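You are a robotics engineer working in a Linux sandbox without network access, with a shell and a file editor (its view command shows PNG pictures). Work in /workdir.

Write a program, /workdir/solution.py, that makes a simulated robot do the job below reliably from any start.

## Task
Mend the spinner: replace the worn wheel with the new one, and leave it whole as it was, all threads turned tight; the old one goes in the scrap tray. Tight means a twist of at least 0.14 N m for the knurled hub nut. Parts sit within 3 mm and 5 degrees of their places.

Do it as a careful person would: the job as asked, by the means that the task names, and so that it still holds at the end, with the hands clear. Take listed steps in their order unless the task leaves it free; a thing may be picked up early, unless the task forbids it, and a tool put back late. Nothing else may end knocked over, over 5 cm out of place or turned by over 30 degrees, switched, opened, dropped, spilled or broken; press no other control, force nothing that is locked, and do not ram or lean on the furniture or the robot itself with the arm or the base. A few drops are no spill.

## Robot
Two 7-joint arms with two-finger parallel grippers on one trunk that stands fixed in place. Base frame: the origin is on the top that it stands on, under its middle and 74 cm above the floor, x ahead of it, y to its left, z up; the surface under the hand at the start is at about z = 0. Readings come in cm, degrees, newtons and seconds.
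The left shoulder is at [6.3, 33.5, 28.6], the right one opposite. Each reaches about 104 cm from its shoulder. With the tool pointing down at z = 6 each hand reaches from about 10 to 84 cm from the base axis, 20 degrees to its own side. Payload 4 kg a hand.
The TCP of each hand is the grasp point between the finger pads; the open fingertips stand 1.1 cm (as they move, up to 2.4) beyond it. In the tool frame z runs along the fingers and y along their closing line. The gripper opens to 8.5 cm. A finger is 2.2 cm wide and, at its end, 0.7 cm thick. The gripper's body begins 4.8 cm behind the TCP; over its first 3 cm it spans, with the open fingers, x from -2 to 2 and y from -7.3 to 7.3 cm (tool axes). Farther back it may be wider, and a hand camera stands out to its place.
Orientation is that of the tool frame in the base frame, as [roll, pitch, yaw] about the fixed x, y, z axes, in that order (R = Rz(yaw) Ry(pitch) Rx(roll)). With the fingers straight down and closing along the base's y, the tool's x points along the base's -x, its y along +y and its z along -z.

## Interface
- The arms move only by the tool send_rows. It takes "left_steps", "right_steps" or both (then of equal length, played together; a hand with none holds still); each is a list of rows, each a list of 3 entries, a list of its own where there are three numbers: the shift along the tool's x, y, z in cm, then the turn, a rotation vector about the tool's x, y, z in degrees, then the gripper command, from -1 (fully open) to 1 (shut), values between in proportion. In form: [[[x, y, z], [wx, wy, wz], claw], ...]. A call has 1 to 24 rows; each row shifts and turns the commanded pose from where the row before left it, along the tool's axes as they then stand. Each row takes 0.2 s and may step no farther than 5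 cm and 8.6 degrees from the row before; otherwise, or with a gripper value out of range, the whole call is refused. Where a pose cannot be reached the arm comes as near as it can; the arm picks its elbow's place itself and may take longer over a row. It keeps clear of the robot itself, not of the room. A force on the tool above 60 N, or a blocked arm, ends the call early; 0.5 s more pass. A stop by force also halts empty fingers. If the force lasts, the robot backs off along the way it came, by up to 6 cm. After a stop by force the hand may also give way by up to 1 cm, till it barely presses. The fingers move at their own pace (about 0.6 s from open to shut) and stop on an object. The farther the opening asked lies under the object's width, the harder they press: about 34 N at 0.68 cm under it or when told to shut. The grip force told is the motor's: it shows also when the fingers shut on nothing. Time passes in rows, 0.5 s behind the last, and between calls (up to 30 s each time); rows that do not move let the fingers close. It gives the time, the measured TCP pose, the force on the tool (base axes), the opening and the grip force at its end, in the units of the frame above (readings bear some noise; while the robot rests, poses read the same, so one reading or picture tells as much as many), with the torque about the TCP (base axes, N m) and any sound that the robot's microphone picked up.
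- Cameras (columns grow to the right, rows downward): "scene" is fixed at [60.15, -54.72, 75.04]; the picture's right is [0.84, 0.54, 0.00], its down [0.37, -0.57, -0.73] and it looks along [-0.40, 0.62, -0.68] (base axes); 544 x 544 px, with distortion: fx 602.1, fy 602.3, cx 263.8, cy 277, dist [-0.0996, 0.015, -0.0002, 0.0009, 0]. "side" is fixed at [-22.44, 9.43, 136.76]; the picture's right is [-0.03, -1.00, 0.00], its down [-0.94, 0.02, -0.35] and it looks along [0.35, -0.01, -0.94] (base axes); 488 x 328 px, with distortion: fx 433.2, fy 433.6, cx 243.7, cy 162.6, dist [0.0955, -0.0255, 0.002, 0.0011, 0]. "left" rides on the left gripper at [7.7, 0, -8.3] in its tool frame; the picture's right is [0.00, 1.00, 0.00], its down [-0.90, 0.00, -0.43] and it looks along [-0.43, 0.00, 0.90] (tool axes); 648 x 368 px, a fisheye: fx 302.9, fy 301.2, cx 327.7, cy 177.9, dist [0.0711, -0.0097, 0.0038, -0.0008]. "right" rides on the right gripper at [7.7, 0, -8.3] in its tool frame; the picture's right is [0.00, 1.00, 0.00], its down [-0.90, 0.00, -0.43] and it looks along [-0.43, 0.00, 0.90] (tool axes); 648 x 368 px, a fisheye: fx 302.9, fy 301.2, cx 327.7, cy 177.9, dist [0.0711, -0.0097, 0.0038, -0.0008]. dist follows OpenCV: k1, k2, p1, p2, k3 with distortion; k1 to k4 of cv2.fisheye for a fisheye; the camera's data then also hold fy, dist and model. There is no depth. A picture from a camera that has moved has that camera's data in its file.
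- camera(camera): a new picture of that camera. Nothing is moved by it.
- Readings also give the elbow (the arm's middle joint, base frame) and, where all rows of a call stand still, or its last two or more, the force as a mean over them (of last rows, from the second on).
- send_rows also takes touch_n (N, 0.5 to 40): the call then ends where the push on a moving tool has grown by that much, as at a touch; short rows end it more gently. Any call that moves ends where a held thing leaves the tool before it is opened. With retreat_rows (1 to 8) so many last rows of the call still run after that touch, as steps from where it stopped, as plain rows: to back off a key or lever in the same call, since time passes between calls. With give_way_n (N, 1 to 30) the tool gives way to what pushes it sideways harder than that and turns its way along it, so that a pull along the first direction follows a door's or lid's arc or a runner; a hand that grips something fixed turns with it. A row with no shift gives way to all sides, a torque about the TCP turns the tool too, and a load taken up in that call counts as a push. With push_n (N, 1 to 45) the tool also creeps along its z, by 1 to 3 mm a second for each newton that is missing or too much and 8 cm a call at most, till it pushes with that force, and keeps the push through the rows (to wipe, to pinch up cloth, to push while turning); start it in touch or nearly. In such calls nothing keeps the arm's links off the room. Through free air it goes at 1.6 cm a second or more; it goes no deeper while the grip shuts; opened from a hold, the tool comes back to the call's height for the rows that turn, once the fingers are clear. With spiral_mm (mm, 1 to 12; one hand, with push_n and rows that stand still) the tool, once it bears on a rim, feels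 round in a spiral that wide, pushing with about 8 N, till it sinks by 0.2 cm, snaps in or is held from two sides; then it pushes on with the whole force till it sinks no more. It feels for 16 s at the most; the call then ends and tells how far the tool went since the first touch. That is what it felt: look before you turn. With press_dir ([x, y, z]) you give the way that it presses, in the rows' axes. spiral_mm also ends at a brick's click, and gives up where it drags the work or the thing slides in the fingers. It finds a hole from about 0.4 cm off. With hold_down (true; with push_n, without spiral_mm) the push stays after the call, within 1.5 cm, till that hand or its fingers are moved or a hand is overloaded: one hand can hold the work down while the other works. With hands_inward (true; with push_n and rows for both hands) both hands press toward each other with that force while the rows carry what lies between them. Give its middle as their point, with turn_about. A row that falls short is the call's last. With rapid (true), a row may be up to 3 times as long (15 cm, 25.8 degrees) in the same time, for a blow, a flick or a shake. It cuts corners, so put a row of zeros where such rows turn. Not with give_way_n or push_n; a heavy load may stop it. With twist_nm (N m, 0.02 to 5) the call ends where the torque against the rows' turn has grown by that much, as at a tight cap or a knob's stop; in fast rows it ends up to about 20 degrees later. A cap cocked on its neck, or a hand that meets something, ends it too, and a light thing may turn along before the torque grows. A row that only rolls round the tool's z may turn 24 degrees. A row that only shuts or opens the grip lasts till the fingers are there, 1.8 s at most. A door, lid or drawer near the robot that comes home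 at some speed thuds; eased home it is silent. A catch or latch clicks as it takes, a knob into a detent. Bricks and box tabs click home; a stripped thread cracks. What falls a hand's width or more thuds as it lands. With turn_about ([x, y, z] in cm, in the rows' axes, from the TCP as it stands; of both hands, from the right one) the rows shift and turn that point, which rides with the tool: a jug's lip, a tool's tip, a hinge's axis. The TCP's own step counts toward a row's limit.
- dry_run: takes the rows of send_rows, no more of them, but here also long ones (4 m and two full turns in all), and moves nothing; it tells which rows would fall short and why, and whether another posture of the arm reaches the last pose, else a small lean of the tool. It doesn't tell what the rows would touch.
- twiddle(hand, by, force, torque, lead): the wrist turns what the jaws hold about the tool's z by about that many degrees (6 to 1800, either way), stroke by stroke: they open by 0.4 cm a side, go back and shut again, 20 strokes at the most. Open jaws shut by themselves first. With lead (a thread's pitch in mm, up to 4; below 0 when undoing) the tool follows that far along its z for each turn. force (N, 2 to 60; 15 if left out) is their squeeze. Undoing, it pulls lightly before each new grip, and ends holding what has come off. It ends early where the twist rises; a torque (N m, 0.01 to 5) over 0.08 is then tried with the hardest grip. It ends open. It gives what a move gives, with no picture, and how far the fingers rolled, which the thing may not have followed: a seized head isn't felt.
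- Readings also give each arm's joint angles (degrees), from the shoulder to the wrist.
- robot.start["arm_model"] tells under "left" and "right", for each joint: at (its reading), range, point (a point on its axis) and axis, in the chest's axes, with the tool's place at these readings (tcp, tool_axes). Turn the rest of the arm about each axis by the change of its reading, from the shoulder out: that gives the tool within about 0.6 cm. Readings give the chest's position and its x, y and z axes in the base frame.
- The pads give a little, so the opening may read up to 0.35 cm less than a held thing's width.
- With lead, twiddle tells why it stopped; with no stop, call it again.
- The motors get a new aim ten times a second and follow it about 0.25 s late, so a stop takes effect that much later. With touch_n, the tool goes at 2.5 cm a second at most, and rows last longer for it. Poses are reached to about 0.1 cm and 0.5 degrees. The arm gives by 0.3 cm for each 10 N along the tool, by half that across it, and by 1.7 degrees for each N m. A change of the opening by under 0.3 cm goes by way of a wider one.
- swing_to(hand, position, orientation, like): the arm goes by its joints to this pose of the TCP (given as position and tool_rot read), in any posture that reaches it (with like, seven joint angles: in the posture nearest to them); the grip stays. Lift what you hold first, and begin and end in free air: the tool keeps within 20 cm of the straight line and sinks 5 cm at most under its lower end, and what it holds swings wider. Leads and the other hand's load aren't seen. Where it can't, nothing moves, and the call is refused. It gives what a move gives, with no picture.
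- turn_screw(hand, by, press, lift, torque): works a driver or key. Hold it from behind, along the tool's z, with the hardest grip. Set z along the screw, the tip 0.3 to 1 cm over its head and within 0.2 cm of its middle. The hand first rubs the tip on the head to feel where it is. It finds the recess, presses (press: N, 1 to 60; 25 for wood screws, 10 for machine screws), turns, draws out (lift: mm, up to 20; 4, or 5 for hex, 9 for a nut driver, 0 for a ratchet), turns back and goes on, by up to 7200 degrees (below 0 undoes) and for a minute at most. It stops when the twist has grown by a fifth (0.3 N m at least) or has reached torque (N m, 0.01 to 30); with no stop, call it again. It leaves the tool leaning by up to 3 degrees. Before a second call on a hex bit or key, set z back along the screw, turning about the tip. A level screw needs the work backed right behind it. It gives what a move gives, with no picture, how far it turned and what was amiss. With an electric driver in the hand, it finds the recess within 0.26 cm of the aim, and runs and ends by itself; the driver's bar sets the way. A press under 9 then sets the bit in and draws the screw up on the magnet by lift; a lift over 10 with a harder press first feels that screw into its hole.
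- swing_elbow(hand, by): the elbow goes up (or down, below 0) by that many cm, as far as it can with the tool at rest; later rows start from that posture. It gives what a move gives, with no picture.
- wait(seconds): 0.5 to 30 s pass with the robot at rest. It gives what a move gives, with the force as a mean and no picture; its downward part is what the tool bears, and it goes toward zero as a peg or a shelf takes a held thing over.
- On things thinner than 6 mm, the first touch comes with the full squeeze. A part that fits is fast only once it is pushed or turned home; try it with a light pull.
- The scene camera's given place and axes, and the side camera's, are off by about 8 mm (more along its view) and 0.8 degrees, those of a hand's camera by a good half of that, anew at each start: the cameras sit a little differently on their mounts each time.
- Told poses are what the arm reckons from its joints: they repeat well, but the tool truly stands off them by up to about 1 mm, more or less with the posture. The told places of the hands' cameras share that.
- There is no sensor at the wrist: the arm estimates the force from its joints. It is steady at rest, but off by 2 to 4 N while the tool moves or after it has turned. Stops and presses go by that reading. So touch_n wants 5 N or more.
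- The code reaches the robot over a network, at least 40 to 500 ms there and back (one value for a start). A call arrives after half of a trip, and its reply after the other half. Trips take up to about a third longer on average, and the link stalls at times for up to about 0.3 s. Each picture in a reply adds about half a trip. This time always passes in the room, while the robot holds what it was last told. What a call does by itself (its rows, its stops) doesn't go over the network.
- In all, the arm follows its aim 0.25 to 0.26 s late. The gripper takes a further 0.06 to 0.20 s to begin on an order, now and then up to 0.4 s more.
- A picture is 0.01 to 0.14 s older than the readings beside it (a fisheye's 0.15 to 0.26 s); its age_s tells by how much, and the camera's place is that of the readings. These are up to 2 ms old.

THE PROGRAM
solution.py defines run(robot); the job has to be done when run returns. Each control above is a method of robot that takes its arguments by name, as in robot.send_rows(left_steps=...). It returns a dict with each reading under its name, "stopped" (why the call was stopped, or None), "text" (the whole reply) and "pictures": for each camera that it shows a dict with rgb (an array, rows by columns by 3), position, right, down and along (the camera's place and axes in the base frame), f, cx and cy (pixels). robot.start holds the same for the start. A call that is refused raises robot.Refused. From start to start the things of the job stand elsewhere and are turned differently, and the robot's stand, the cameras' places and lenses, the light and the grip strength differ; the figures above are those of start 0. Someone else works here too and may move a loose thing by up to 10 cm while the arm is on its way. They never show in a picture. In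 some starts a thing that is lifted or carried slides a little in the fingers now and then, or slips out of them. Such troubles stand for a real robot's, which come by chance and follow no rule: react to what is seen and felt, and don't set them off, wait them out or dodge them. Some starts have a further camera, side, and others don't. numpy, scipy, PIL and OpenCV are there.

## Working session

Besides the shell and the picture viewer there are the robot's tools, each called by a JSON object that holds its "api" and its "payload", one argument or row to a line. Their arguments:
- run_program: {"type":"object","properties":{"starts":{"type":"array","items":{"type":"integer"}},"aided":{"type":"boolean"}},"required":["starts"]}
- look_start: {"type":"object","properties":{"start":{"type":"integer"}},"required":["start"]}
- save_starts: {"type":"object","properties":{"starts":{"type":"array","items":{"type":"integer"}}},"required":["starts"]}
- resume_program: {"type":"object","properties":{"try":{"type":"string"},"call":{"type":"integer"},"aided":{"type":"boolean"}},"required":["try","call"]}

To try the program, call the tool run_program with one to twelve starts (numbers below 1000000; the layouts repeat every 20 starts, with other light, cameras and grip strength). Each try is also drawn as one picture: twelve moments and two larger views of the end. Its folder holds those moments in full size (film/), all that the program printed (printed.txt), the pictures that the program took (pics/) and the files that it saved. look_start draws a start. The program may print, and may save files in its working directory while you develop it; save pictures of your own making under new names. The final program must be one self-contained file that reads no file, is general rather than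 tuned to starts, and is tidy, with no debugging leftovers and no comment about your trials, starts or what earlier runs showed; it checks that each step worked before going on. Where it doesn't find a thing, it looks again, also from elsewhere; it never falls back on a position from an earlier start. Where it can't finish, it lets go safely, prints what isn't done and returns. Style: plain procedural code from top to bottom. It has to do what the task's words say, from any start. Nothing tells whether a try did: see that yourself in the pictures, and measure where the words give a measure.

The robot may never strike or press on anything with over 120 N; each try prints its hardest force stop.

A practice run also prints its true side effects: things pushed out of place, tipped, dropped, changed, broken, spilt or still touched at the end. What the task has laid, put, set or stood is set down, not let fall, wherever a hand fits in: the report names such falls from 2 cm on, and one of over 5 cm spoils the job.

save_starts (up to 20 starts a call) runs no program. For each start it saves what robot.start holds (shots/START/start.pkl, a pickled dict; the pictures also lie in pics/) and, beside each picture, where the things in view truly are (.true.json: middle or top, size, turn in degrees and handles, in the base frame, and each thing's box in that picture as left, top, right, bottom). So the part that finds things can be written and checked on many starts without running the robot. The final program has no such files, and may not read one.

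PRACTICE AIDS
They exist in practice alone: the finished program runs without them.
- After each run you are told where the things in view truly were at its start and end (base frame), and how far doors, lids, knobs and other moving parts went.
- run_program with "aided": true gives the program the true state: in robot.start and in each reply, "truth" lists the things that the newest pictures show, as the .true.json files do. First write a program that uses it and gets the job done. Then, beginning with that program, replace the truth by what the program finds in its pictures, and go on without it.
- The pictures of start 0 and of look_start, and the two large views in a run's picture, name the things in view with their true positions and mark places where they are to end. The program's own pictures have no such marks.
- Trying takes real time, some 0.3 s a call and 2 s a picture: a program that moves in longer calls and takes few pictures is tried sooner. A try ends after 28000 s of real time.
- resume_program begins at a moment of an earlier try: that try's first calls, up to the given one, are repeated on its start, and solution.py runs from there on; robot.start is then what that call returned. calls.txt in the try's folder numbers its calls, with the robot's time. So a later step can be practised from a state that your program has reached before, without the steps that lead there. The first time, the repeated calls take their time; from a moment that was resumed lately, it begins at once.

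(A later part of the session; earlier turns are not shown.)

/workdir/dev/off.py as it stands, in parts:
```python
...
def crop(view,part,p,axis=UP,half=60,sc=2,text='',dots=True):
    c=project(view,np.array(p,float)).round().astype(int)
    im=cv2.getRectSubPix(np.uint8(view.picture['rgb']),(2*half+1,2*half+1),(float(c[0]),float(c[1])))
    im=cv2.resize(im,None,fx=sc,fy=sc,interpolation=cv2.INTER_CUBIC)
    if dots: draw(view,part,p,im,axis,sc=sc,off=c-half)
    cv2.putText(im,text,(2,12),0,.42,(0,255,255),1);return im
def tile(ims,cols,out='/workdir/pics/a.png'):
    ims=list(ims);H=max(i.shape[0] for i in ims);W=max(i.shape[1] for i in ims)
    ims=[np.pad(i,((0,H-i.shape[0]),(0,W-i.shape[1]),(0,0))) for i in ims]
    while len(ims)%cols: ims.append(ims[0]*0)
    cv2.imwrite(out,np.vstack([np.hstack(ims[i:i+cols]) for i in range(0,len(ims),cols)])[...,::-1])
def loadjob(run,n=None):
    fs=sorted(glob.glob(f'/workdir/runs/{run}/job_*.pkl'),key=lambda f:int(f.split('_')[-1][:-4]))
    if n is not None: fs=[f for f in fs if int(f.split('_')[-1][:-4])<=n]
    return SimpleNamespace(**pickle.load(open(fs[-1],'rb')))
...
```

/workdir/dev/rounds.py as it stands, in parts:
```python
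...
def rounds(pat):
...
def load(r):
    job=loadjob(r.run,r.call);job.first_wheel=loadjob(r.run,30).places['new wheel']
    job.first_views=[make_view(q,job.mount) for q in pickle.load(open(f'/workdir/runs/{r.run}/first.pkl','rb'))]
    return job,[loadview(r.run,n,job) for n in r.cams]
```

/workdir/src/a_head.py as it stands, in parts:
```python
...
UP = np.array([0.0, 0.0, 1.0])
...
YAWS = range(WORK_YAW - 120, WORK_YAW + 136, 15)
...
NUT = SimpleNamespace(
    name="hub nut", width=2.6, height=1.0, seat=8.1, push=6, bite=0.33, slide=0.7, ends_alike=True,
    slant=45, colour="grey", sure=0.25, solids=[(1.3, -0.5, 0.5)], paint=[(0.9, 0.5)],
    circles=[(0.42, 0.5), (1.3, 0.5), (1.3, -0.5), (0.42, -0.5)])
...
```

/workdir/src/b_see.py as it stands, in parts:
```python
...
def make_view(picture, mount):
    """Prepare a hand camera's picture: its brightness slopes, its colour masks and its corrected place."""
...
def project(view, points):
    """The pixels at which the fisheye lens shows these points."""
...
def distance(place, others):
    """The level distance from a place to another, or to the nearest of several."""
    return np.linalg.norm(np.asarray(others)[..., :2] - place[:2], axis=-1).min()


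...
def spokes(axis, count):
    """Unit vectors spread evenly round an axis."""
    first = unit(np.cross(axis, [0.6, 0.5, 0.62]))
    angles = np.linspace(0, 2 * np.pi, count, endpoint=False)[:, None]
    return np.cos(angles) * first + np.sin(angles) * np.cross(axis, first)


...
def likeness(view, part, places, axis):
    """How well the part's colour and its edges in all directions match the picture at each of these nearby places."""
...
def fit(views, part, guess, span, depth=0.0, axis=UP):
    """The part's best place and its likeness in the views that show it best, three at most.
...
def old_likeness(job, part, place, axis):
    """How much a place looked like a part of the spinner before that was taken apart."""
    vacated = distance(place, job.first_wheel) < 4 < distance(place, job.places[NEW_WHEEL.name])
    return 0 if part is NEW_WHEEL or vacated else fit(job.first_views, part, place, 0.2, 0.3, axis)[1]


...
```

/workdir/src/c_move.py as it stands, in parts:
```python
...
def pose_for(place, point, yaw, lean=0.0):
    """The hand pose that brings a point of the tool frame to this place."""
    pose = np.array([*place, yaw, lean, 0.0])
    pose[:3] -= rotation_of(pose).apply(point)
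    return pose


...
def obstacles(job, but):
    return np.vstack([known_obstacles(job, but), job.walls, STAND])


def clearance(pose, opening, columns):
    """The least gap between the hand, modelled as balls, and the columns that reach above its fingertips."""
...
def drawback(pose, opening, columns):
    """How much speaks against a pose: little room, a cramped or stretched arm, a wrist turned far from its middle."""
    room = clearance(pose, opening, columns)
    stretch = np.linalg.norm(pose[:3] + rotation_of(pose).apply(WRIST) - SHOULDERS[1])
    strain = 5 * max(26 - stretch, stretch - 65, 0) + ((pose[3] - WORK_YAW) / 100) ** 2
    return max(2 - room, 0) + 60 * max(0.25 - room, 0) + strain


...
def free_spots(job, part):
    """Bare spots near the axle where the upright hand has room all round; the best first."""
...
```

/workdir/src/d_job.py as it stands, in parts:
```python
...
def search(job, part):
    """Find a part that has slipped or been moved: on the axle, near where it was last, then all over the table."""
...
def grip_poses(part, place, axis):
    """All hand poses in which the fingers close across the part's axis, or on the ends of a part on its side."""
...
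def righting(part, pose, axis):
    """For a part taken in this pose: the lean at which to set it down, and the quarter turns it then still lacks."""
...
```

{"api": "run_program", "payload": {
  "starts": [80,81,82,83,84,85,86,87,88,89],
  "aided": true
}}

```text
start 80: the program ran to its end; ended at 730 s after 320 calls; force stops 0; side effects: none; picture: runs/033_start80/film.png
truly, at the start (base frame, cm): new wheel middle [15.9, 26.0, 1.0], turned 94.0 degrees; hub cap middle [17.0, 7.0, 8.0], turned -90.0 degrees; worn wheel middle [17.0, 7.0, 5.8], turned -90.0 degrees; scrap tray top [22.0, -20.0, 0.4], turned -90.0 degrees; leaflet middle [51.2, -1.1, 13.3], turned -91.0 degrees; scrap tray middle [22.0, -20.0, 1.3], turned -90.0 degrees
truly, at the end (base frame, cm): new wheel middle [17.0, 7.0, 5.8], turned 94.0 degrees; hub cap middle [17.0, 7.0, 8.0], turned -90.0 degrees; worn wheel middle [22.0, -19.8, 1.4], turned -119.0 degrees; scrap tray top [22.0, -20.0, 0.4], turned -90.0 degrees; leaflet middle [51.2, -1.1, 13.3], turned -91.0 degrees; scrap tray middle [22.0, -20.0, 1.3], turned -90.0 degrees
The spinner is mended and the worn wheel lies in the scrap tray.
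sim 730.2 real 941 calls 320

start 81: the program ran to its end; ended at 1279 s after 554 calls; force stops 0; side effects: none; picture: runs/033_start81/film.png
truly, at the start (base frame, cm): new wheel middle [10.3, 12.6, 1.0], turned 4.0 degrees; hub cap middle [22.0, -3.0, 8.0], turned -90.0 degrees; worn wheel middle [22.0, -3.0, 5.8], turned -90.0 degrees; scrap tray top [27.0, -30.0, 0.4], turned -90.0 degrees; scrap tray middle [27.0, -30.0, 1.3], turned -90.0 degrees; leaflet middle [55.0, -2.7, 13.3], turned -86.0 degrees
truly, at the end (base frame, cm): new wheel middle [22.0, -3.0, 5.8], turned 3.0 degrees; hub cap middle [22.0, -3.0, 8.0], turned 47.0 degrees; worn wheel middle [27.3, -30.1, 1.4], turned -120.0 degrees; scrap tray top [27.0, -30.0, 0.4], turned -90.0 degrees; leaflet middle [55.0, -2.7, 13.3], turned -86.0 degrees
The spinner is mended and the worn wheel lies in the scrap tray.
sim 1278.3 real 1588 calls 554

start 82: the program ran to its end; ended at 844 s after 363 calls; force stops 0; side effects: none; picture: runs/033_start82/film.png
truly, at the start (base frame, cm): new wheel middle [22.1, 25.8, 1.0], turned -63.0 degrees; hub cap middle [22.0, 12.0, 8.0], turned -90.0 degrees; worn wheel middle [22.0, 12.0, 5.8], turned -90.0 degrees; scrap tray top [27.0, -15.0, 0.4], turned -90.0 degrees; scrap tray middle [27.0, -15.0, 1.3], turned -90.0 degrees; leaflet middle [55.4, 19.5, 13.3], turned -86.0 degrees
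truly, at the end (base frame, cm): new wheel middle [22.0, 12.0, 5.8], turned -63.0 degrees; hub cap middle [22.0, 12.0, 8.0], turned -90.0 degrees; worn wheel middle [27.0, -15.0, 1.4], turned -120.0 degrees; scrap tray top [27.0, -15.0, 0.4], turned -90.0 degrees; scrap tray middle [27.0, -15.0, 1.3], turned -90.0 degrees; leaflet middle [55.4, 19.5, 13.3], turned -86.0 degrees
The spinner is mended and the worn wheel lies in the scrap tray.
sim 844.3 real 1155 calls 363

start 83: the program ran to its end; ended at 1864 s after 738 calls; force stops 0; side effects: none; picture: runs/033_start83/film.png
truly, at the start (base frame, cm): new wheel middle [28.5, 22.3, 1.0], turned -83.0 degrees; hub cap middle [22.0, 2.0, 8.0], turned -90.0 degrees; worn wheel middle [22.0, 2.0, 5.8], turned -90.0 degrees; scrap tray top [27.0, -25.0, 0.4], turned -90.0 degrees; leaflet middle [49.4, -3.2, 13.3], turned -105.0 degrees; scrap tray middle [27.0, -25.0, 1.3], turned -90.0 degrees
truly, at the end (base frame, cm): new wheel middle [22.0, 2.0, 5.8], turned -86.0 degrees; brass axle bush middle [22.0, 2.0, 6.7], turned -86.0 degrees; knurled hub nut middle [15.0, 12.6, 1.3], turned -105.0 degrees; hub cap middle [22.0, 15.2, 1.1], turned -164.0 degrees; worn wheel middle [27.0, -24.7, 1.4], turned -75.0 degrees; scrap tray top [27.0, -25.0, 0.4], turned -90.0 degrees; leaflet middle [50.9, -4.1, 13.3], turned -108.0 degrees; scrap tray middle [27.0, -25.0, 1.3], turned -90.0 degrees
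       ~~~~~~~~~~^^^^^^^^^^^^^^^^^^
  File "solution.py", line 1121, in g
    try: r = f(*a, **k)
             ~^^^^^^^^^
  File "solution.py", line 619, in look_round
    views.append(look(job))
                 ~~~~^^^^^
  File "solution.py", line 107, in look
    return make_view(job.robot.camera(camera="right")["pictures"]["right"], job.mount)
                     ~~~~~~~~~~~~~~~~^^^^^^^^^^^^^^^^
  File "solution.py", line 1144, in call
    _L['over'] = True; raise TimeoutError('harness time cap')
                       ^^^^^^^^^^^^^^^^^^^^^^^^^^^^^^^^^^^^^^
TimeoutError: harness time cap

sim 1863.8 real 3002 calls 739

start 84: the program ran to its end; ended at 511 s after 382 calls; force stops 0; side effects: wr cap on the floor; picture: runs/033_start84/film.png
truly, at the start (base frame, cm): new wheel middle [29.6, 29.5, 1.0], turned -128.0 degrees; hub cap middle [27.0, 7.0, 8.0], turned -90.0 degrees; worn wheel middle [27.0, 7.0, 5.8], turned -90.0 degrees; scrap tray top [32.0, -20.0, 0.4], turned -90.0 degrees; leaflet middle [56.0, 18.5, 13.3], turned -84.0 degrees; scrap tray middle [32.0, -20.0, 1.3], turned -90.0 degrees
truly, at the end (base frame, cm): new wheel middle [29.6, 29.5, 1.0], turned -128.0 degrees; brass axle bush middle [27.0, 7.0, 6.7], turned -89.0 degrees; knurled hub nut middle [27.0, 7.0, 8.1], turned -90.0 degrees; hub cap middle [44.1, -13.5, -72.9], turned 149.0 degrees; worn wheel middle [27.0, 7.0, 5.8], turned -89.0 degrees; scrap tray top [32.0, -20.0, 0.4], turned -90.0 degrees; leaflet middle [56.0, 18.5, 13.3], turned -84.0 degrees
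Stopped: the hub cap cannot be found.
Not done: take off the hub cap, take off the hub nut, take off the bush, scrap the worn wheel, fit the new wheel, fit the bush, screw on the hub nut, fit the hub cap.
sim 511.0 real 870 calls 382

start 85: the program ran to its end; ended at 995 s after 459 calls; force stops 0; side effects: none; picture: runs/033_start85/film.png
truly, at the start (base frame, cm): new wheel middle [15.0, 12.5, 1.0], turned -134.0 degrees; hub cap middle [27.0, 12.0, 8.0], turned -90.0 degrees; worn wheel middle [27.0, 12.0, 5.8], turned -90.0 degrees; scrap tray top [32.0, -15.0, 0.4], turned -90.0 degrees; leaflet middle [54.2, 21.2, 13.3], turned -93.0 degrees; scrap tray middle [32.0, -15.0, 1.3], turned -90.0 degrees
truly, at the end (base frame, cm): new wheel middle [27.0, 12.0, 5.8], turned -141.0 degrees; hub cap middle [27.0, 12.0, 8.0], turned -78.0 degrees; worn wheel middle [32.0, -14.9, 1.4], turned 13.0 degrees; scrap tray top [32.0, -15.0, 0.4], turned -90.0 degrees; scrap tray middle [32.0, -15.0, 1.3], turned -90.0 degrees; leaflet middle [54.2, 21.2, 13.3], turned -93.0 degrees
The spinner is mended and the worn wheel lies in the scrap tray.
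sim 994.8 real 1236 calls 459

start 86: the program ran to its end; ended at 853 s after 355 calls; force stops 0; side effects: none; picture: runs/033_start86/film.png
truly, at the start (base frame, cm): new wheel middle [24.0, 22.1, 1.0], turned -63.0 degrees; hub cap middle [22.0, 2.0, 8.0], turned -90.0 degrees; worn wheel middle [22.0, 2.0, 5.8], turned -90.0 degrees; scrap tray top [27.0, -25.0, 0.4], turned -90.0 degrees; leaflet middle [55.6, -9.6, 13.3], turned -88.0 degrees; scrap tray middle [27.0, -25.0, 1.3], turned -90.0 degrees
truly, at the end (base frame, cm): new wheel middle [22.0, 2.0, 5.8], turned -64.0 degrees; hub cap middle [22.0, 2.0, 8.0], turned 22.0 degrees; worn wheel middle [27.4, -25.0, 1.4], turned -119.0 degrees; scrap tray top [27.0, -25.0, 0.4], turned -90.0 degrees; leaflet middle [55.6, -9.6, 13.3], turned -88.0 degrees
The spinner is mended and the worn wheel lies in the scrap tray.
sim 852.7 real 1040 calls 355

start 87: the program ran to its end; ended at 829 s after 355 calls; force stops 0; side effects: none; picture: runs/033_start87/film.png
truly, at the start (base frame, cm): new wheel middle [26.6, -0.6, 1.0], turned -144.0 degrees; hub cap middle [27.0, 12.0, 8.0], turned -90.0 degrees; worn wheel middle [27.0, 12.0, 5.8], turned -90.0 degrees; scrap tray top [32.0, -15.0, 0.4], turned -90.0 degrees; leaflet middle [53.9, 12.3, 13.3], turned -103.0 degrees; scrap tray middle [32.0, -15.0, 1.3], turned -90.0 degrees
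truly, at the end (base frame, cm): new wheel middle [27.0, 12.0, 5.8], turned -144.0 degrees; hub cap middle [27.0, 12.0, 8.0], turned -76.0 degrees; worn wheel middle [32.0, -14.7, 1.4], turned 162.0 degrees; scrap tray top [32.0, -15.0, 0.4], turned -90.0 degrees; leaflet middle [53.9, 12.3, 13.3], turned -103.0 degrees; scrap tray middle [32.0, -15.0, 1.3], turned -90.0 degrees
The spinner is mended and the worn wheel lies in the scrap tray.
sim 828.6 real 962 calls 355

start 88: the program ran to its end; ended at 888 s after 419 calls; force stops 0; side effects: none; picture: runs/033_start88/film.png
truly, at the start (base frame, cm): new wheel middle [16.8, -14.9, 1.0], turned 62.0 degrees; hub cap middle [17.0, -3.0, 8.0], turned -90.0 degrees; worn wheel middle [17.0, -3.0, 5.8], turned -90.0 degrees; scrap tray top [22.0, -30.0, 0.4], turned -90.0 degrees; leaflet middle [46.0, 4.0, 13.3], turned -96.0 degrees
truly, at the end (base frame, cm): new wheel middle [17.0, -3.0, 5.8], turned 121.0 degrees; hub cap middle [17.0, -3.0, 8.0], turned -90.0 degrees; worn wheel middle [22.3, -29.6, 1.4], turned -133.0 degrees; scrap tray top [22.0, -30.0, 0.4], turned -90.0 degrees; leaflet middle [46.0, 4.0, 13.3], turned -96.0 degrees
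The spinner is mended and the worn wheel lies in the scrap tray.
sim 887.4 real 1057 calls 419

start 89: the program ran to its end; ended at 1009 s after 385 calls; force stops 0; side effects: none; picture: runs/033_start89/film.png
truly, at the start (base frame, cm): new wheel middle [11.1, 21.4, 1.0], turned 60.0 degrees; hub cap middle [17.0, 7.0, 8.0], turned -90.0 degrees; worn wheel middle [17.0, 7.0, 5.8], turned -90.0 degrees; scrap tray top [22.0, -20.0, 0.4], turned -90.0 degrees; leaflet middle [45.3, 18.9, 13.3], turned -79.0 degrees; scrap tray middle [22.0, -20.0, 1.3], turned -90.0 degrees
truly, at the end (base frame, cm): new wheel middle [17.0, 7.0, 5.8], turned 41.0 degrees; hub cap middle [17.0, 7.0, 8.0], turned 81.0 degrees; worn wheel middle [22.1, -19.8, 1.4], turned -144.0 degrees; scrap tray top [22.0, -20.6, 0.4], turned -89.0 degrees; leaflet middle [45.3, 18.9, 13.3], turned -79.0 degrees; scrap tray middle [22.0, -20.6, 1.3], turned -89.0 degrees
The spinner is mended and the worn wheel lies in the scrap tray.
sim 1007.8 real 1202 calls 385
```

```bash
cd /workdir && dev/drops 033; grep -c ">rake_out" runs/033*/log.txt
```

```text
033_start80 OK  INJ nut/park [2, -5, 14]->(1.3,-12.2,0.5) t180 ; INJ nut/park [3, -12, 14]->(0.6,-13.7,0.5) t0 ; INJ nut/park [2, -13, 14]->(1.8,-13.0,0.5) t0
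033_start81 OK  INJ cap/park [0, 6, 14]->(-5.6,33.0,1.1) t0 ; INJ bush/park [1, 11, 14]->(-1.4,7.5,0.9) t67 ; bush/park [-2, 7, 6]->(2.5,8.6,0.9) t67 ; bush/mount [2, 20, 4]->(4.9,18.7,0.9) t67 ; INJ bush/mount [-4, 7, 14]->(-9.1,22.1,1.0) t90 ; bush/mount [-8, 19, 7]->(-8.1,19.9,0.9) t67
033_start82 OK  INJ bush/park [-6, 1, 14]->(-6.6,11.1,0.9) t180 ; INJ nut/mount [6, 8, 14]->(5.3,7.5,0.5) t0
033_start83 BAD INJ cap/park [-1, -3, 14]->(-19.1,-22.7,1.1) t0 ; INJ nut/park [-2, -8, 14]->(-1.7,-7.3,0.5) t180 ; INJ nut/park [-3, -10, 14]->(-2.1,-7.7,0.5) t180 ; nut/mount [-7, 11, 6]->(-7.3,11.3,1.3) t90
033_start84 BAD INJ cap/park [-1, 5, 14]->(17.1,-20.5,-72.9) t180
033_start85 OK  INJ bush/park [2, 4, 14]->(-2.9,9.2,1.0) t90 ; INJ worn/scrap [2, -10, 14]->(2.1,-10.2,1.0) t180 ; INJ new/mount [-4, 0, 14]->(-35.2,1.7,1.0) t0
033_start86 OK  INJ cap/park [-1, 5, 14]->(-11.3,0.5,1.1) t0 ; INJ bush/park [3, 5, 14]->(6.6,9.4,0.9) t67 ; INJ bush/mount [3, 5, 14]->(2.9,5.0,1.9) t0
033_start87 OK  INJ worn/scrap [3, -15, 14]->(0.2,-14.0,3.0) t0 ; INJ worn/scrap [2, -18, 14]->(7.0,-8.3,1.5) t12 ; INJ nut/mount [-2, 8, 14]->(-1.9,7.9,0.5) t0
033_start88 OK  INJ new/mount [1, -3, 14]->(-16.9,-12.7,1.0) t0 ; INJ bush/mount [-1, 8, 14]->(11.6,19.3,0.9) t67 ; INJ bush/mount [-1, 7, 14]->(-0.6,6.7,0.9) t0
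033_start89 OK  INJ cap/park [1, 8, 14]->(4.0,12.2,1.1) t180 ; INJ worn/scrap [3, -17, 14]->(5.6,-15.1,1.0) t0 ; INJ new/mount [6, -11, 14]->(7.5,-12.8,1.5) t12
runs/033_start80/log.txt:0
runs/033_start81/log.txt:0
runs/033_start82/log.txt:0
runs/033_start83/log.txt:1
runs/033_start84/log.txt:0
runs/033_start85/log.txt:0
runs/033_start86/log.txt:0
runs/033_start87/log.txt:0
runs/033_start88/log.txt:0
runs/033_start89/log.txt:0
```

```bash
cd /workdir && dev/ev 033 | grep -A7 -E "start83" | sed -E 's/ look@[0-9]+//g' | cut -c1-1800; grep -n "rake_out" runs/033_start83/log.txt
```

```text
== 033_start83 
   [hub cap park] INJECT@22 sear@26 (0.086 [ 23.8 -17.7 2.5] [0.9 0.3 0.0]) ) (0.486 [ 2.8 -20.8 0.7] [0. 0. 1.]) (0.457 [ 2.8 -20.6 1.1] [0. 0. 1.]) take@70 
   [hub nut park] take@92 INJECT@146 thud@147 sear@150 (0.556 [20.3 -5.3 0.6] [0. 0. 1.]) take@161 INJECT@169 thud@170 sear@173 (0.593 [19.9 -5.7 0.6] [0. 0.0 1. ]) take@184 sear@197 (0.588 [19.7 -9.1 0.6] [0. 0. 1.]) take@206 
   [new wheel mount] low[0.1,-0.0,0.6]t2@260 spiral@264 let[0.1,0.0,0.6]t1@267 
   [hub nut mount] park@298 take@306 park@312 sear@320 (0.592 [14.9 13.0 0.5] [0. 0. 1.]) take@329 park@335 let[-0.1,0.1,0.2]t90@341 sear@343 (0.241 [23.7 -8.6 1.2] [ 0.3 -0.9 -0.2]) ) ) (0.342 [23.8 -8.6 1.2] [ 0.3 -0.7 0.5]) (0.249 [23.5 -8.7 1.2] [-0.5 0.8 0.3]) ) ) ) (0.352 [23.9 -9.0 1.5 ] [ 0.4 -0.8 0.0]) (0.229 [23.2 -8.4 1.2] [-0.5 0.8 -0.1]) ) ) (0.118 [18.7 7.6 1.2] [ 0.0 -0.9 0.3]) ) ) (0.371 [23.8 -8.9 1.5] [ 0.4 -0.8 -0.0]) (0.285 [23.6 -8.2 1.2] [-0.4 0.8 -0.2]) take@528 park@534 let[-0.8,-0.1,-0.0]t90@540 sear@542 (0.318 [14.2 12.9 1.5] [-0.8 -0.5 -0.1]) take@551 park@556 let[-0.1,-0.1,0.2]t90@562 sear@564 (0.322 [15.0 12.6 1.4] [-0.8 -0.4 -0.0]) take@573 park@579 DROP@581 sear@583 (0.271 [14.6 13.3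 1.5] [-0.8 -0.5 -0.0]) take@592 park@597 let[0.2,-0.0,0.2]t90@603 sear@605 (0.319 [15.0 13.3 1.4] [-0.9 0.3 0.0]) take@614 park@621 let[0.0,-0.0,0.2]t90@627 sear@629 (0.340 [14.9 13.3 1.5] [-0.9 0.2 0.1]) take@638 park@645 let[0.0,-0.1,0.2]t90@651 sear@653 (0.245 [14.5 13.4 0.7] [0.7 0.1 0.7]) ) ) (0.313 [14.6 13.3 1.2] [-0.9 0.2 0.3]) (0.246 [14.6 13.4 0.7] [0.7 0.1 0.7]) ) ) (0.462 [14.9 12.6 1.5] [-0.9 0.2 -0.0])
== 033_start84 
   [hub cap park] INJECT@22 thud@23 thud@26 sear@26 thud@27 (0.135 [25.7 3.5 3.2] [-0.2 0.9 -0.0]) ) (0.252 [37.1 16.3 2.7] [-0.0 1. 0.0]) ) ) ) ) ) ) ) ) ) ) ) ) ) ) ) ) )
== 033_start85 
281:    >rake_out hub nut [call 191]
```

```bash
cd /workdir && F='^#[0-9]+ rows[0-9]+ \[.* w 8\.[45][0-9]?$|^choose.* 14 -[0-9]+ 0 0|cam $|^>look_round|^>search'; dev/lg 033_start83 184 197 nut | grep -vE "$F" | cut -c1-150; echo ...; dev/lg 033_start83 528 655 nut | grep -vE "$F" | grep -E "choose|SHORT|short|cam|>|rows1 \[.* w [012]\." | cut -c1-190 | uniq -f1
```

```text
#184 cam nut [19.9,-5.7,0.5] y-26 t180
>take hub nut 0 
choose [19.92 -5.75 2.67 -120 0 0]
#186 rows19 [19.88 -5.81 4.67 -120.1 -0 0.4] Fz1.2 w 3.81
#187 cam nut [19.9,-5.7,0.5] y-26 t180
fit [0 0 1] = ([19.9 -5.71 0.62] 0.641) err [-0 -0.01 0.12]
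#188 rows4 [19.9 -5.71 4.71 -120.1 -0.1 0] Fz0.5 w 3.81
#189 rows6 T [19.99 -5.81 3.27 -120.1 -0.1 0] Fz2.0 w 3.81 TOUCH
#190 rows2 T [19.94 -5.73 3.26 -120.1 -0.1 0] Fz-0.4 w 3.81 TOUCH
#191 rows4 [19.96 -5.7 4.71 -120.1 -0.1 0] Fz-0.9 w 3.81
>rake_out hub nut 
choose [20.34 -5.49 3.55 -120 0 0]
#193 rows6 [20.3 -5.54 8.64 -120.1 -0.1 0] Fz-3.3 w 0.0
#194 rows14 T [20.26 -5.47 3.38 -120.1 -0.1 0] Fz3.0 w 0.0 TOUCH
#195 rows17 T [20.06 -9.42 3.39 -120.1 0.1 0] Fz4.3 w 0.0
#196 rows1 [20.13 -9.42 3.44 -120.2 -0 0] Fz1.9 w 0.59
#197 rows4 [20.04 -9.58 14.04 -120.1 0.2 0] Fz-0.3 w 0.59
...
#528 cam nut [24.0,-9.1,1.3] y-150 t90
>take hub nut 0 
choose [23.63 -8.28 3.09 -60.76 0 0]
#534 rows1 [23.6 -8.29 3.03 -60.9 0.1 -0.2] Fz-0.7 w 2.57
>park hub nut 
choose [15.01 13 3.05 -150 0.05 0]
#537 rows1 [15.07 12.97 6.07 -149.8 -0 -0.2] Fz0.3 w 2.57
#540 cam nut [14.3,12.6,1.3] y120 t90
#545 cam nut [14.2,12.9,1.3] y121 t90
>take hub nut 0 
choose [14.22 12.96 3.33 -147.33 0 0]
#556 rows1 [14.25 12.89 3.36 -147.4 -0.2 -0.2] Fz0.0 w 2.51
>park hub nut 
choose [14.99 12.99 3.14 -150 -0.05 0]
#562 cam nut [14.9,13.0,1.3] y119 t90
#567 cam nut [15.1,12.7,1.3] y119 t90
>take hub nut 0 
choose [15.06 12.69 3.33 -62 0 0]
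#579 rows1 [15.08 12.65 3.34 -61.8 -0.2 0.1] Fz-0.3 w 1.0
>park hub nut 
choose [15.02 12.96 3.16 -60 -0.1 0]
#582 rows1 [15.04 12.94 6.12 -59.8 -0.1 0.1] Fz-1.6 w 0.59
#586 cam nut [14.7,13.3,1.3] y121 t90
>take hub nut 0 
choose [14.64 13.35 3.39 -238.67 0 0]
#597 rows1 [14.64 13.4 3.39 -238.9 0 0] Fz0.1 w 1.0
>park hub nut 
choose [14.99 12.96 3.15 -105 -0.1 0]
#603 cam nut [15.0,13.2,1.3] y-106 t90
#608 cam nut [15.1,13.3,1.3] y-105 t90
>take hub nut 0 
#615 dry_run4 SHORT right hand would fall short: row 3,4 (row 3: the arm would meet the robot's body; short by 0.8 cm and 3.0 degrees; another posture of the arm reaches
  (2 short)
choose [15.01 13.34 3.33 -107.52 0 0]
#621 rows1 [15.03 13.36 3.31 -107.6 -0 -0.3] Fz1.5 w 1.0
>park hub nut 
choose [15.01 13.03 3.13 -105 -0.1 0]
#627 cam nut [15.0,13.1,1.3] y-105 t90
#632 cam nut [15.0,13.3,1.3] y-105 t90
>take hub nut 0 
#639 dry_run4 SHORT right hand would fall short: row 3,4 (row 3: the arm would meet the robot's body; short by 0.9 cm and 4.0 degrees; another posture of the arm reaches
  (2 short)
choose [14.96 13.33 3.32 -194.41 0 0]
#645 rows1 [14.93 13.31 3.31 -194.2 -0 0.3] Fz0.7 w 2.59
>park hub nut 
choose [14.97 13.01 3.09 -195 -0 0]
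#651 cam nut [15.1,13.1,1.3] y-106 t90
```

```bash
cd /workdir && cat > dev/t48.py <<'E'
exec(open('/workdir/dev/off.py').read());exec(open('/workdir/dev/rounds.py').read())
ims=[]
R=[r for r in rounds('033_start83') if r.true and r.true['tilt']==90 and distance(r.spot,r.true['centre'])<2]
for r in R[:1]+R[-6:-3]:
    job,views=load(r);c=np.array(r.true['centre'])
    (p,s),ax=max(((fit(views,NUT,c,0.3,0.3,ax),ax) for ax in spokes(UP,48)[:24]),key=lambda o:o[0][1])
    print(r.call,r.true,p,s,ax,[likeness(v,NUT,p[None],ax) for v in views],old_likeness(job,NUT,p,ax))
    for v in views: ims+= [crop(v,NUT,p,ax,half=35,sc=3,dots=False),crop(v,NUT,p,ax,half=35,sc=3)]
tile(ims,6)
E
python dev/t48.py
```

```text
343 {'name': 'knurled hub nut', 'centre': [24.0, -9.1, 1.3], 'size': [2.6, 2.6, 1.0], 'yaw': -150.0, 'tilt': 90, 'foot_top_z': [-0.5, 3.1]} [23.92 -9.07  1.64] 0.33053613 [ 0.53 -0.85  0.  ] [array([0.4], dtype=float32), array([0.34], dtype=float32), array([0.26], dtype=float32)] 0.079943374
564 {'name': 'knurled hub nut', 'centre': [15.1, 12.7, 1.3], 'size': [2.6, 2.6, 1.0], 'yaw': 119.0, 'tilt': 90, 'foot_top_z': [-0.5, 3.1]} [15.04 12.69  1.44] 0.34765625 [-0.91 -0.42  0.  ] [array([0.38], dtype=float32), array([0.39], dtype=float32), array([0.27], dtype=float32)] 0.043347184
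583 {'name': 'knurled hub nut', 'centre': [14.7, 13.3, 1.3], 'size': [2.6, 2.6, 1.0], 'yaw': 121.0, 'tilt': 90, 'foot_top_z': [-0.5, 3.1]} [14.67 13.3   1.68] 0.3152064 [-0.85 -0.53  0.  ] [array([0.33], dtype=float32), array([0.33], dtype=float32), array([0.29], dtype=float32)] 0.053167243
605 {'name': 'knurled hub nut', 'centre': [15.1, 13.3, 1.3], 'size': [2.6, 2.6, 1.0], 'yaw': -105.0, 'tilt': 90, 'foot_top_z': [-0.5, 3.1]} [15.04 13.31  1.48] 0.34987488 [-0.98  0.22  0.  ] [array([0.36], dtype=float32), array([0.26], dtype=float32), array([0.43], dtype=float32)] 0.03652847
```

View /workdir/pics/a.png

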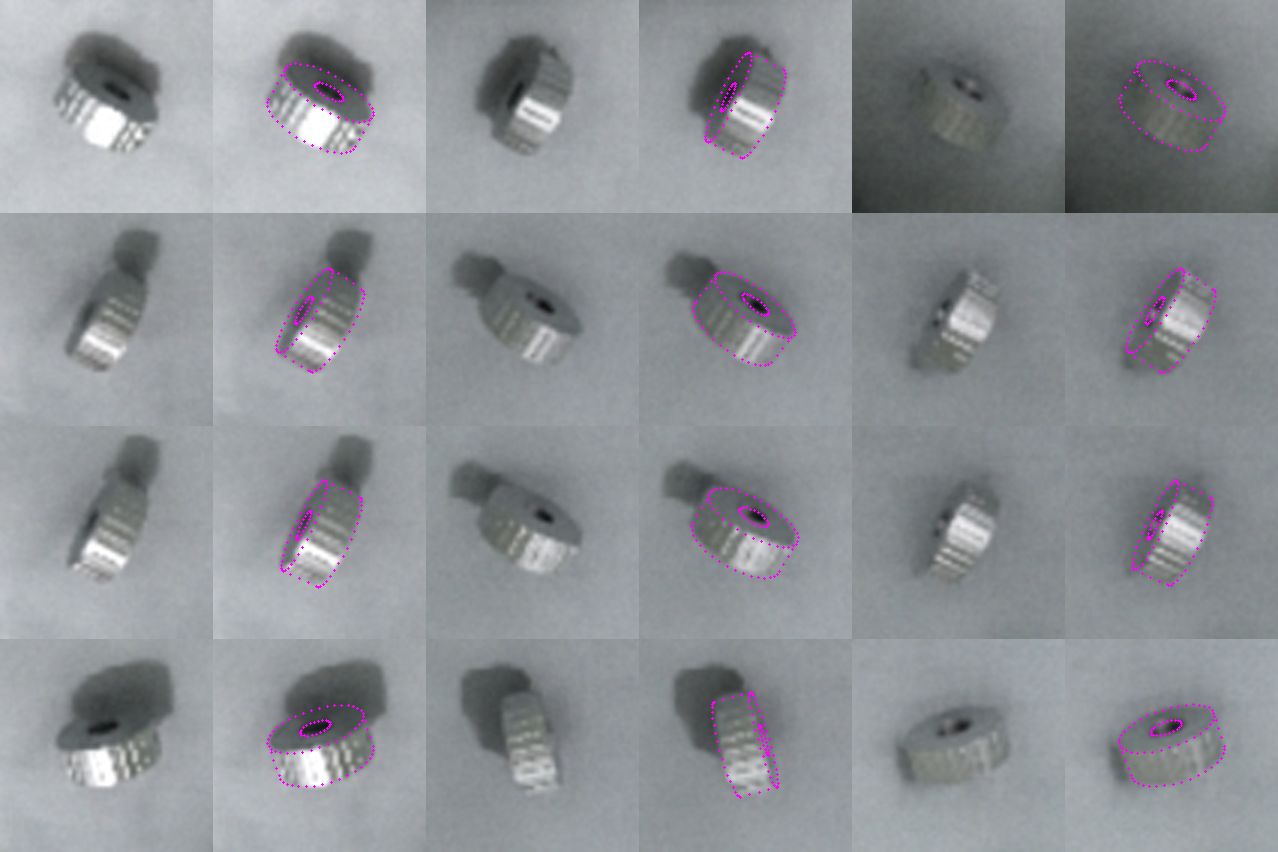

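```bash
cd /workdir && cat > dev/t49.py <<'E'
exec(open('/workdir/dev/off.py').read());exec(open('/workdir/dev/rounds.py').read())
run='033_start83';job=loadjob(run,551);part=NUT
cols=obstacles(job,part)
print(job.places,job.axes[part.name])
for g in grip_poses(part,job.places[part.name],job.axes[part.name]):
    if g[4]%45==0: print(g,righting(part,g,job.axes[part.name])[1],'%.2f %.1f'%(clearance(g,3.8,cols),drawback(g,3.8,cols)))
for s in free_spots(job,part):
    print(s,[ (y,int(drawback(pose_for([*s,1],[0,0,2],y,45),3.8,cols)),int(drawback(pose_for([*s,1],[0,0,2],y,-45),3.8,cols))) for y in YAWS[::2]])
v=make_view(pickle.load(open(f'/workdir/runs/{run}/first.pkl','rb'))[0],job.mount)
im=np.uint8(v.picture['rgb']).copy()
for x,y in project(v,np.c_[job.walls[:,:2],0*job.walls[:,0]]): cv2.circle(im,(int(x),int(y)),1,(255,0,0),-1)
for x,y in project(v,np.c_[free_spots(job,part),np.zeros(6)]): cv2.circle(im,(int(x),int(y)),4,(0,0,255),1)
tile([cv2.resize(im,None,fx=1.5,fy=1.5)],1)
E
python dev/t49.py; grep -nE "^ *#[0-9]+ rows[0-9]+  t" runs/033_start83/log.txt | python -c "
import sys,re
for l in sys.stdin:
    F=[float(x) for x in re.search(r' F \[([^]]*)\]',l).group(1).split(',')]
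    P=[float(x) for x in re.search(r' t\d+ \[([^]]*)\]',l).group(1).split()]
    if P[0]>32 and P[2]<33: print(re.search(r'#\d+',l).group(0),[round(p) for p in P[:5]],end='; ')
"
```

```text
{'hub cap': array([21.95, 15.23,  1.1 ]), 'hub nut': array([14.22, 12.96,  1.52]), 'bush': array([22.  ,  2.01,  6.66]), 'worn wheel': array([ 26.89, -24.81,   1.4 ]), 'new wheel': array([22.  ,  2.01,  5.79])} [0.84 0.54 0.  ]
[  15.29   13.64    2.8  -147.33  -45.      0.  ] 0 2.38 0.9
[  14.22   12.96    3.33 -147.33    0.      0.  ] 1 2.64 0.1
[  13.14   12.27    2.8  -147.33   45.      0.  ] 1 -6.17 393.6
[  14.22   12.96    3.37 -237.33    0.      0.  ] 1 3.12 1.4
[ 14.22  12.96   3.37 -57.33   0.     0.  ] 1 3.12 0.4
[24. -9.] [(-240, 75, 62), (-210, 436, 368), (-180, 182, 257), (-150, 96, 248), (-120, 445, 181), (-90, 38, 136), (-60, 12, 71), (-30, 368, 436), (0, 258, 183)]
[15. 13.] [(-240, 454, 183), (-210, 1, 328), (-180, 1, 98), (-150, 390, 0), (-120, 251, 25), (-90, 5, 279), (-60, 169, 453), (-30, 328, 1), (0, 99, 2)]
[17. -9.] [(-240, 151, 41), (-210, 444, 368), (-180, 47, 342), (-150, 48, 401), (-120, 543, 181), (-90, 225, 33), (-60, 14, 150), (-30, 368, 444), (0, 343, 48)]
[30. 15.] [(-240, 94, 342), (-210, 350, 210), (-180, 0, 235), (-150, 151, 379), (-120, 169, 61), (-90, 80, 53), (-60, 341, 93), (-30, 210, 350), (0, 236, 1)]
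[26. 21.] [(-240, 183, 393), (-210, 451, 368), (-180, 16, 446), (-150, 222, 62), (-120, 0, 80), (-90, 1, 77), (-60, 391, 182), (-30, 368, 451), (0, 447, 17)]
[33. 22.] [(-240, 62, 271), (-210, 427, 264), (-180, 79, 299), (-150, 0, 108), (-120, 0, 99), (-90, 196, 91), (-60, 270, 61), (-30, 264, 427), (0, 300, 80)]
#396 [35, 12, 14, -30, 0]; #397 [35, 12, 14, -30, 0]; #400 [37, 12, 31, -120, 0]; #403 [35, 11, 14, -210, 15]; #406 [36, 19, 14, -30, -15]; #407 [36, 19, 13, -30, -15]; #410 [38, 15, 20, -150, 15]; #413 [38, 18, 20, -210, 15]; #416 [36, 11, 14, -30, -15]; #417 [36, 11, 13, -30, -15]; #420 [42, 10, 31, -120, 0]; #423 [47, 5, 19, -210, -15]; #706 [35, 12, 14, -30, 0]; #707 [35, 12, 14, -30, 0]; #710 [37, 12, 31, -120, 0]; #713 [35, 11, 14, -210, 15]; #716 [36, 19, 14, -30, 0]; #717 [36, 19, 14, -30, 0]; #720 [38, 17, 14, -120, 15]; #723 [37, 19, 14, -210, 15]; 
```

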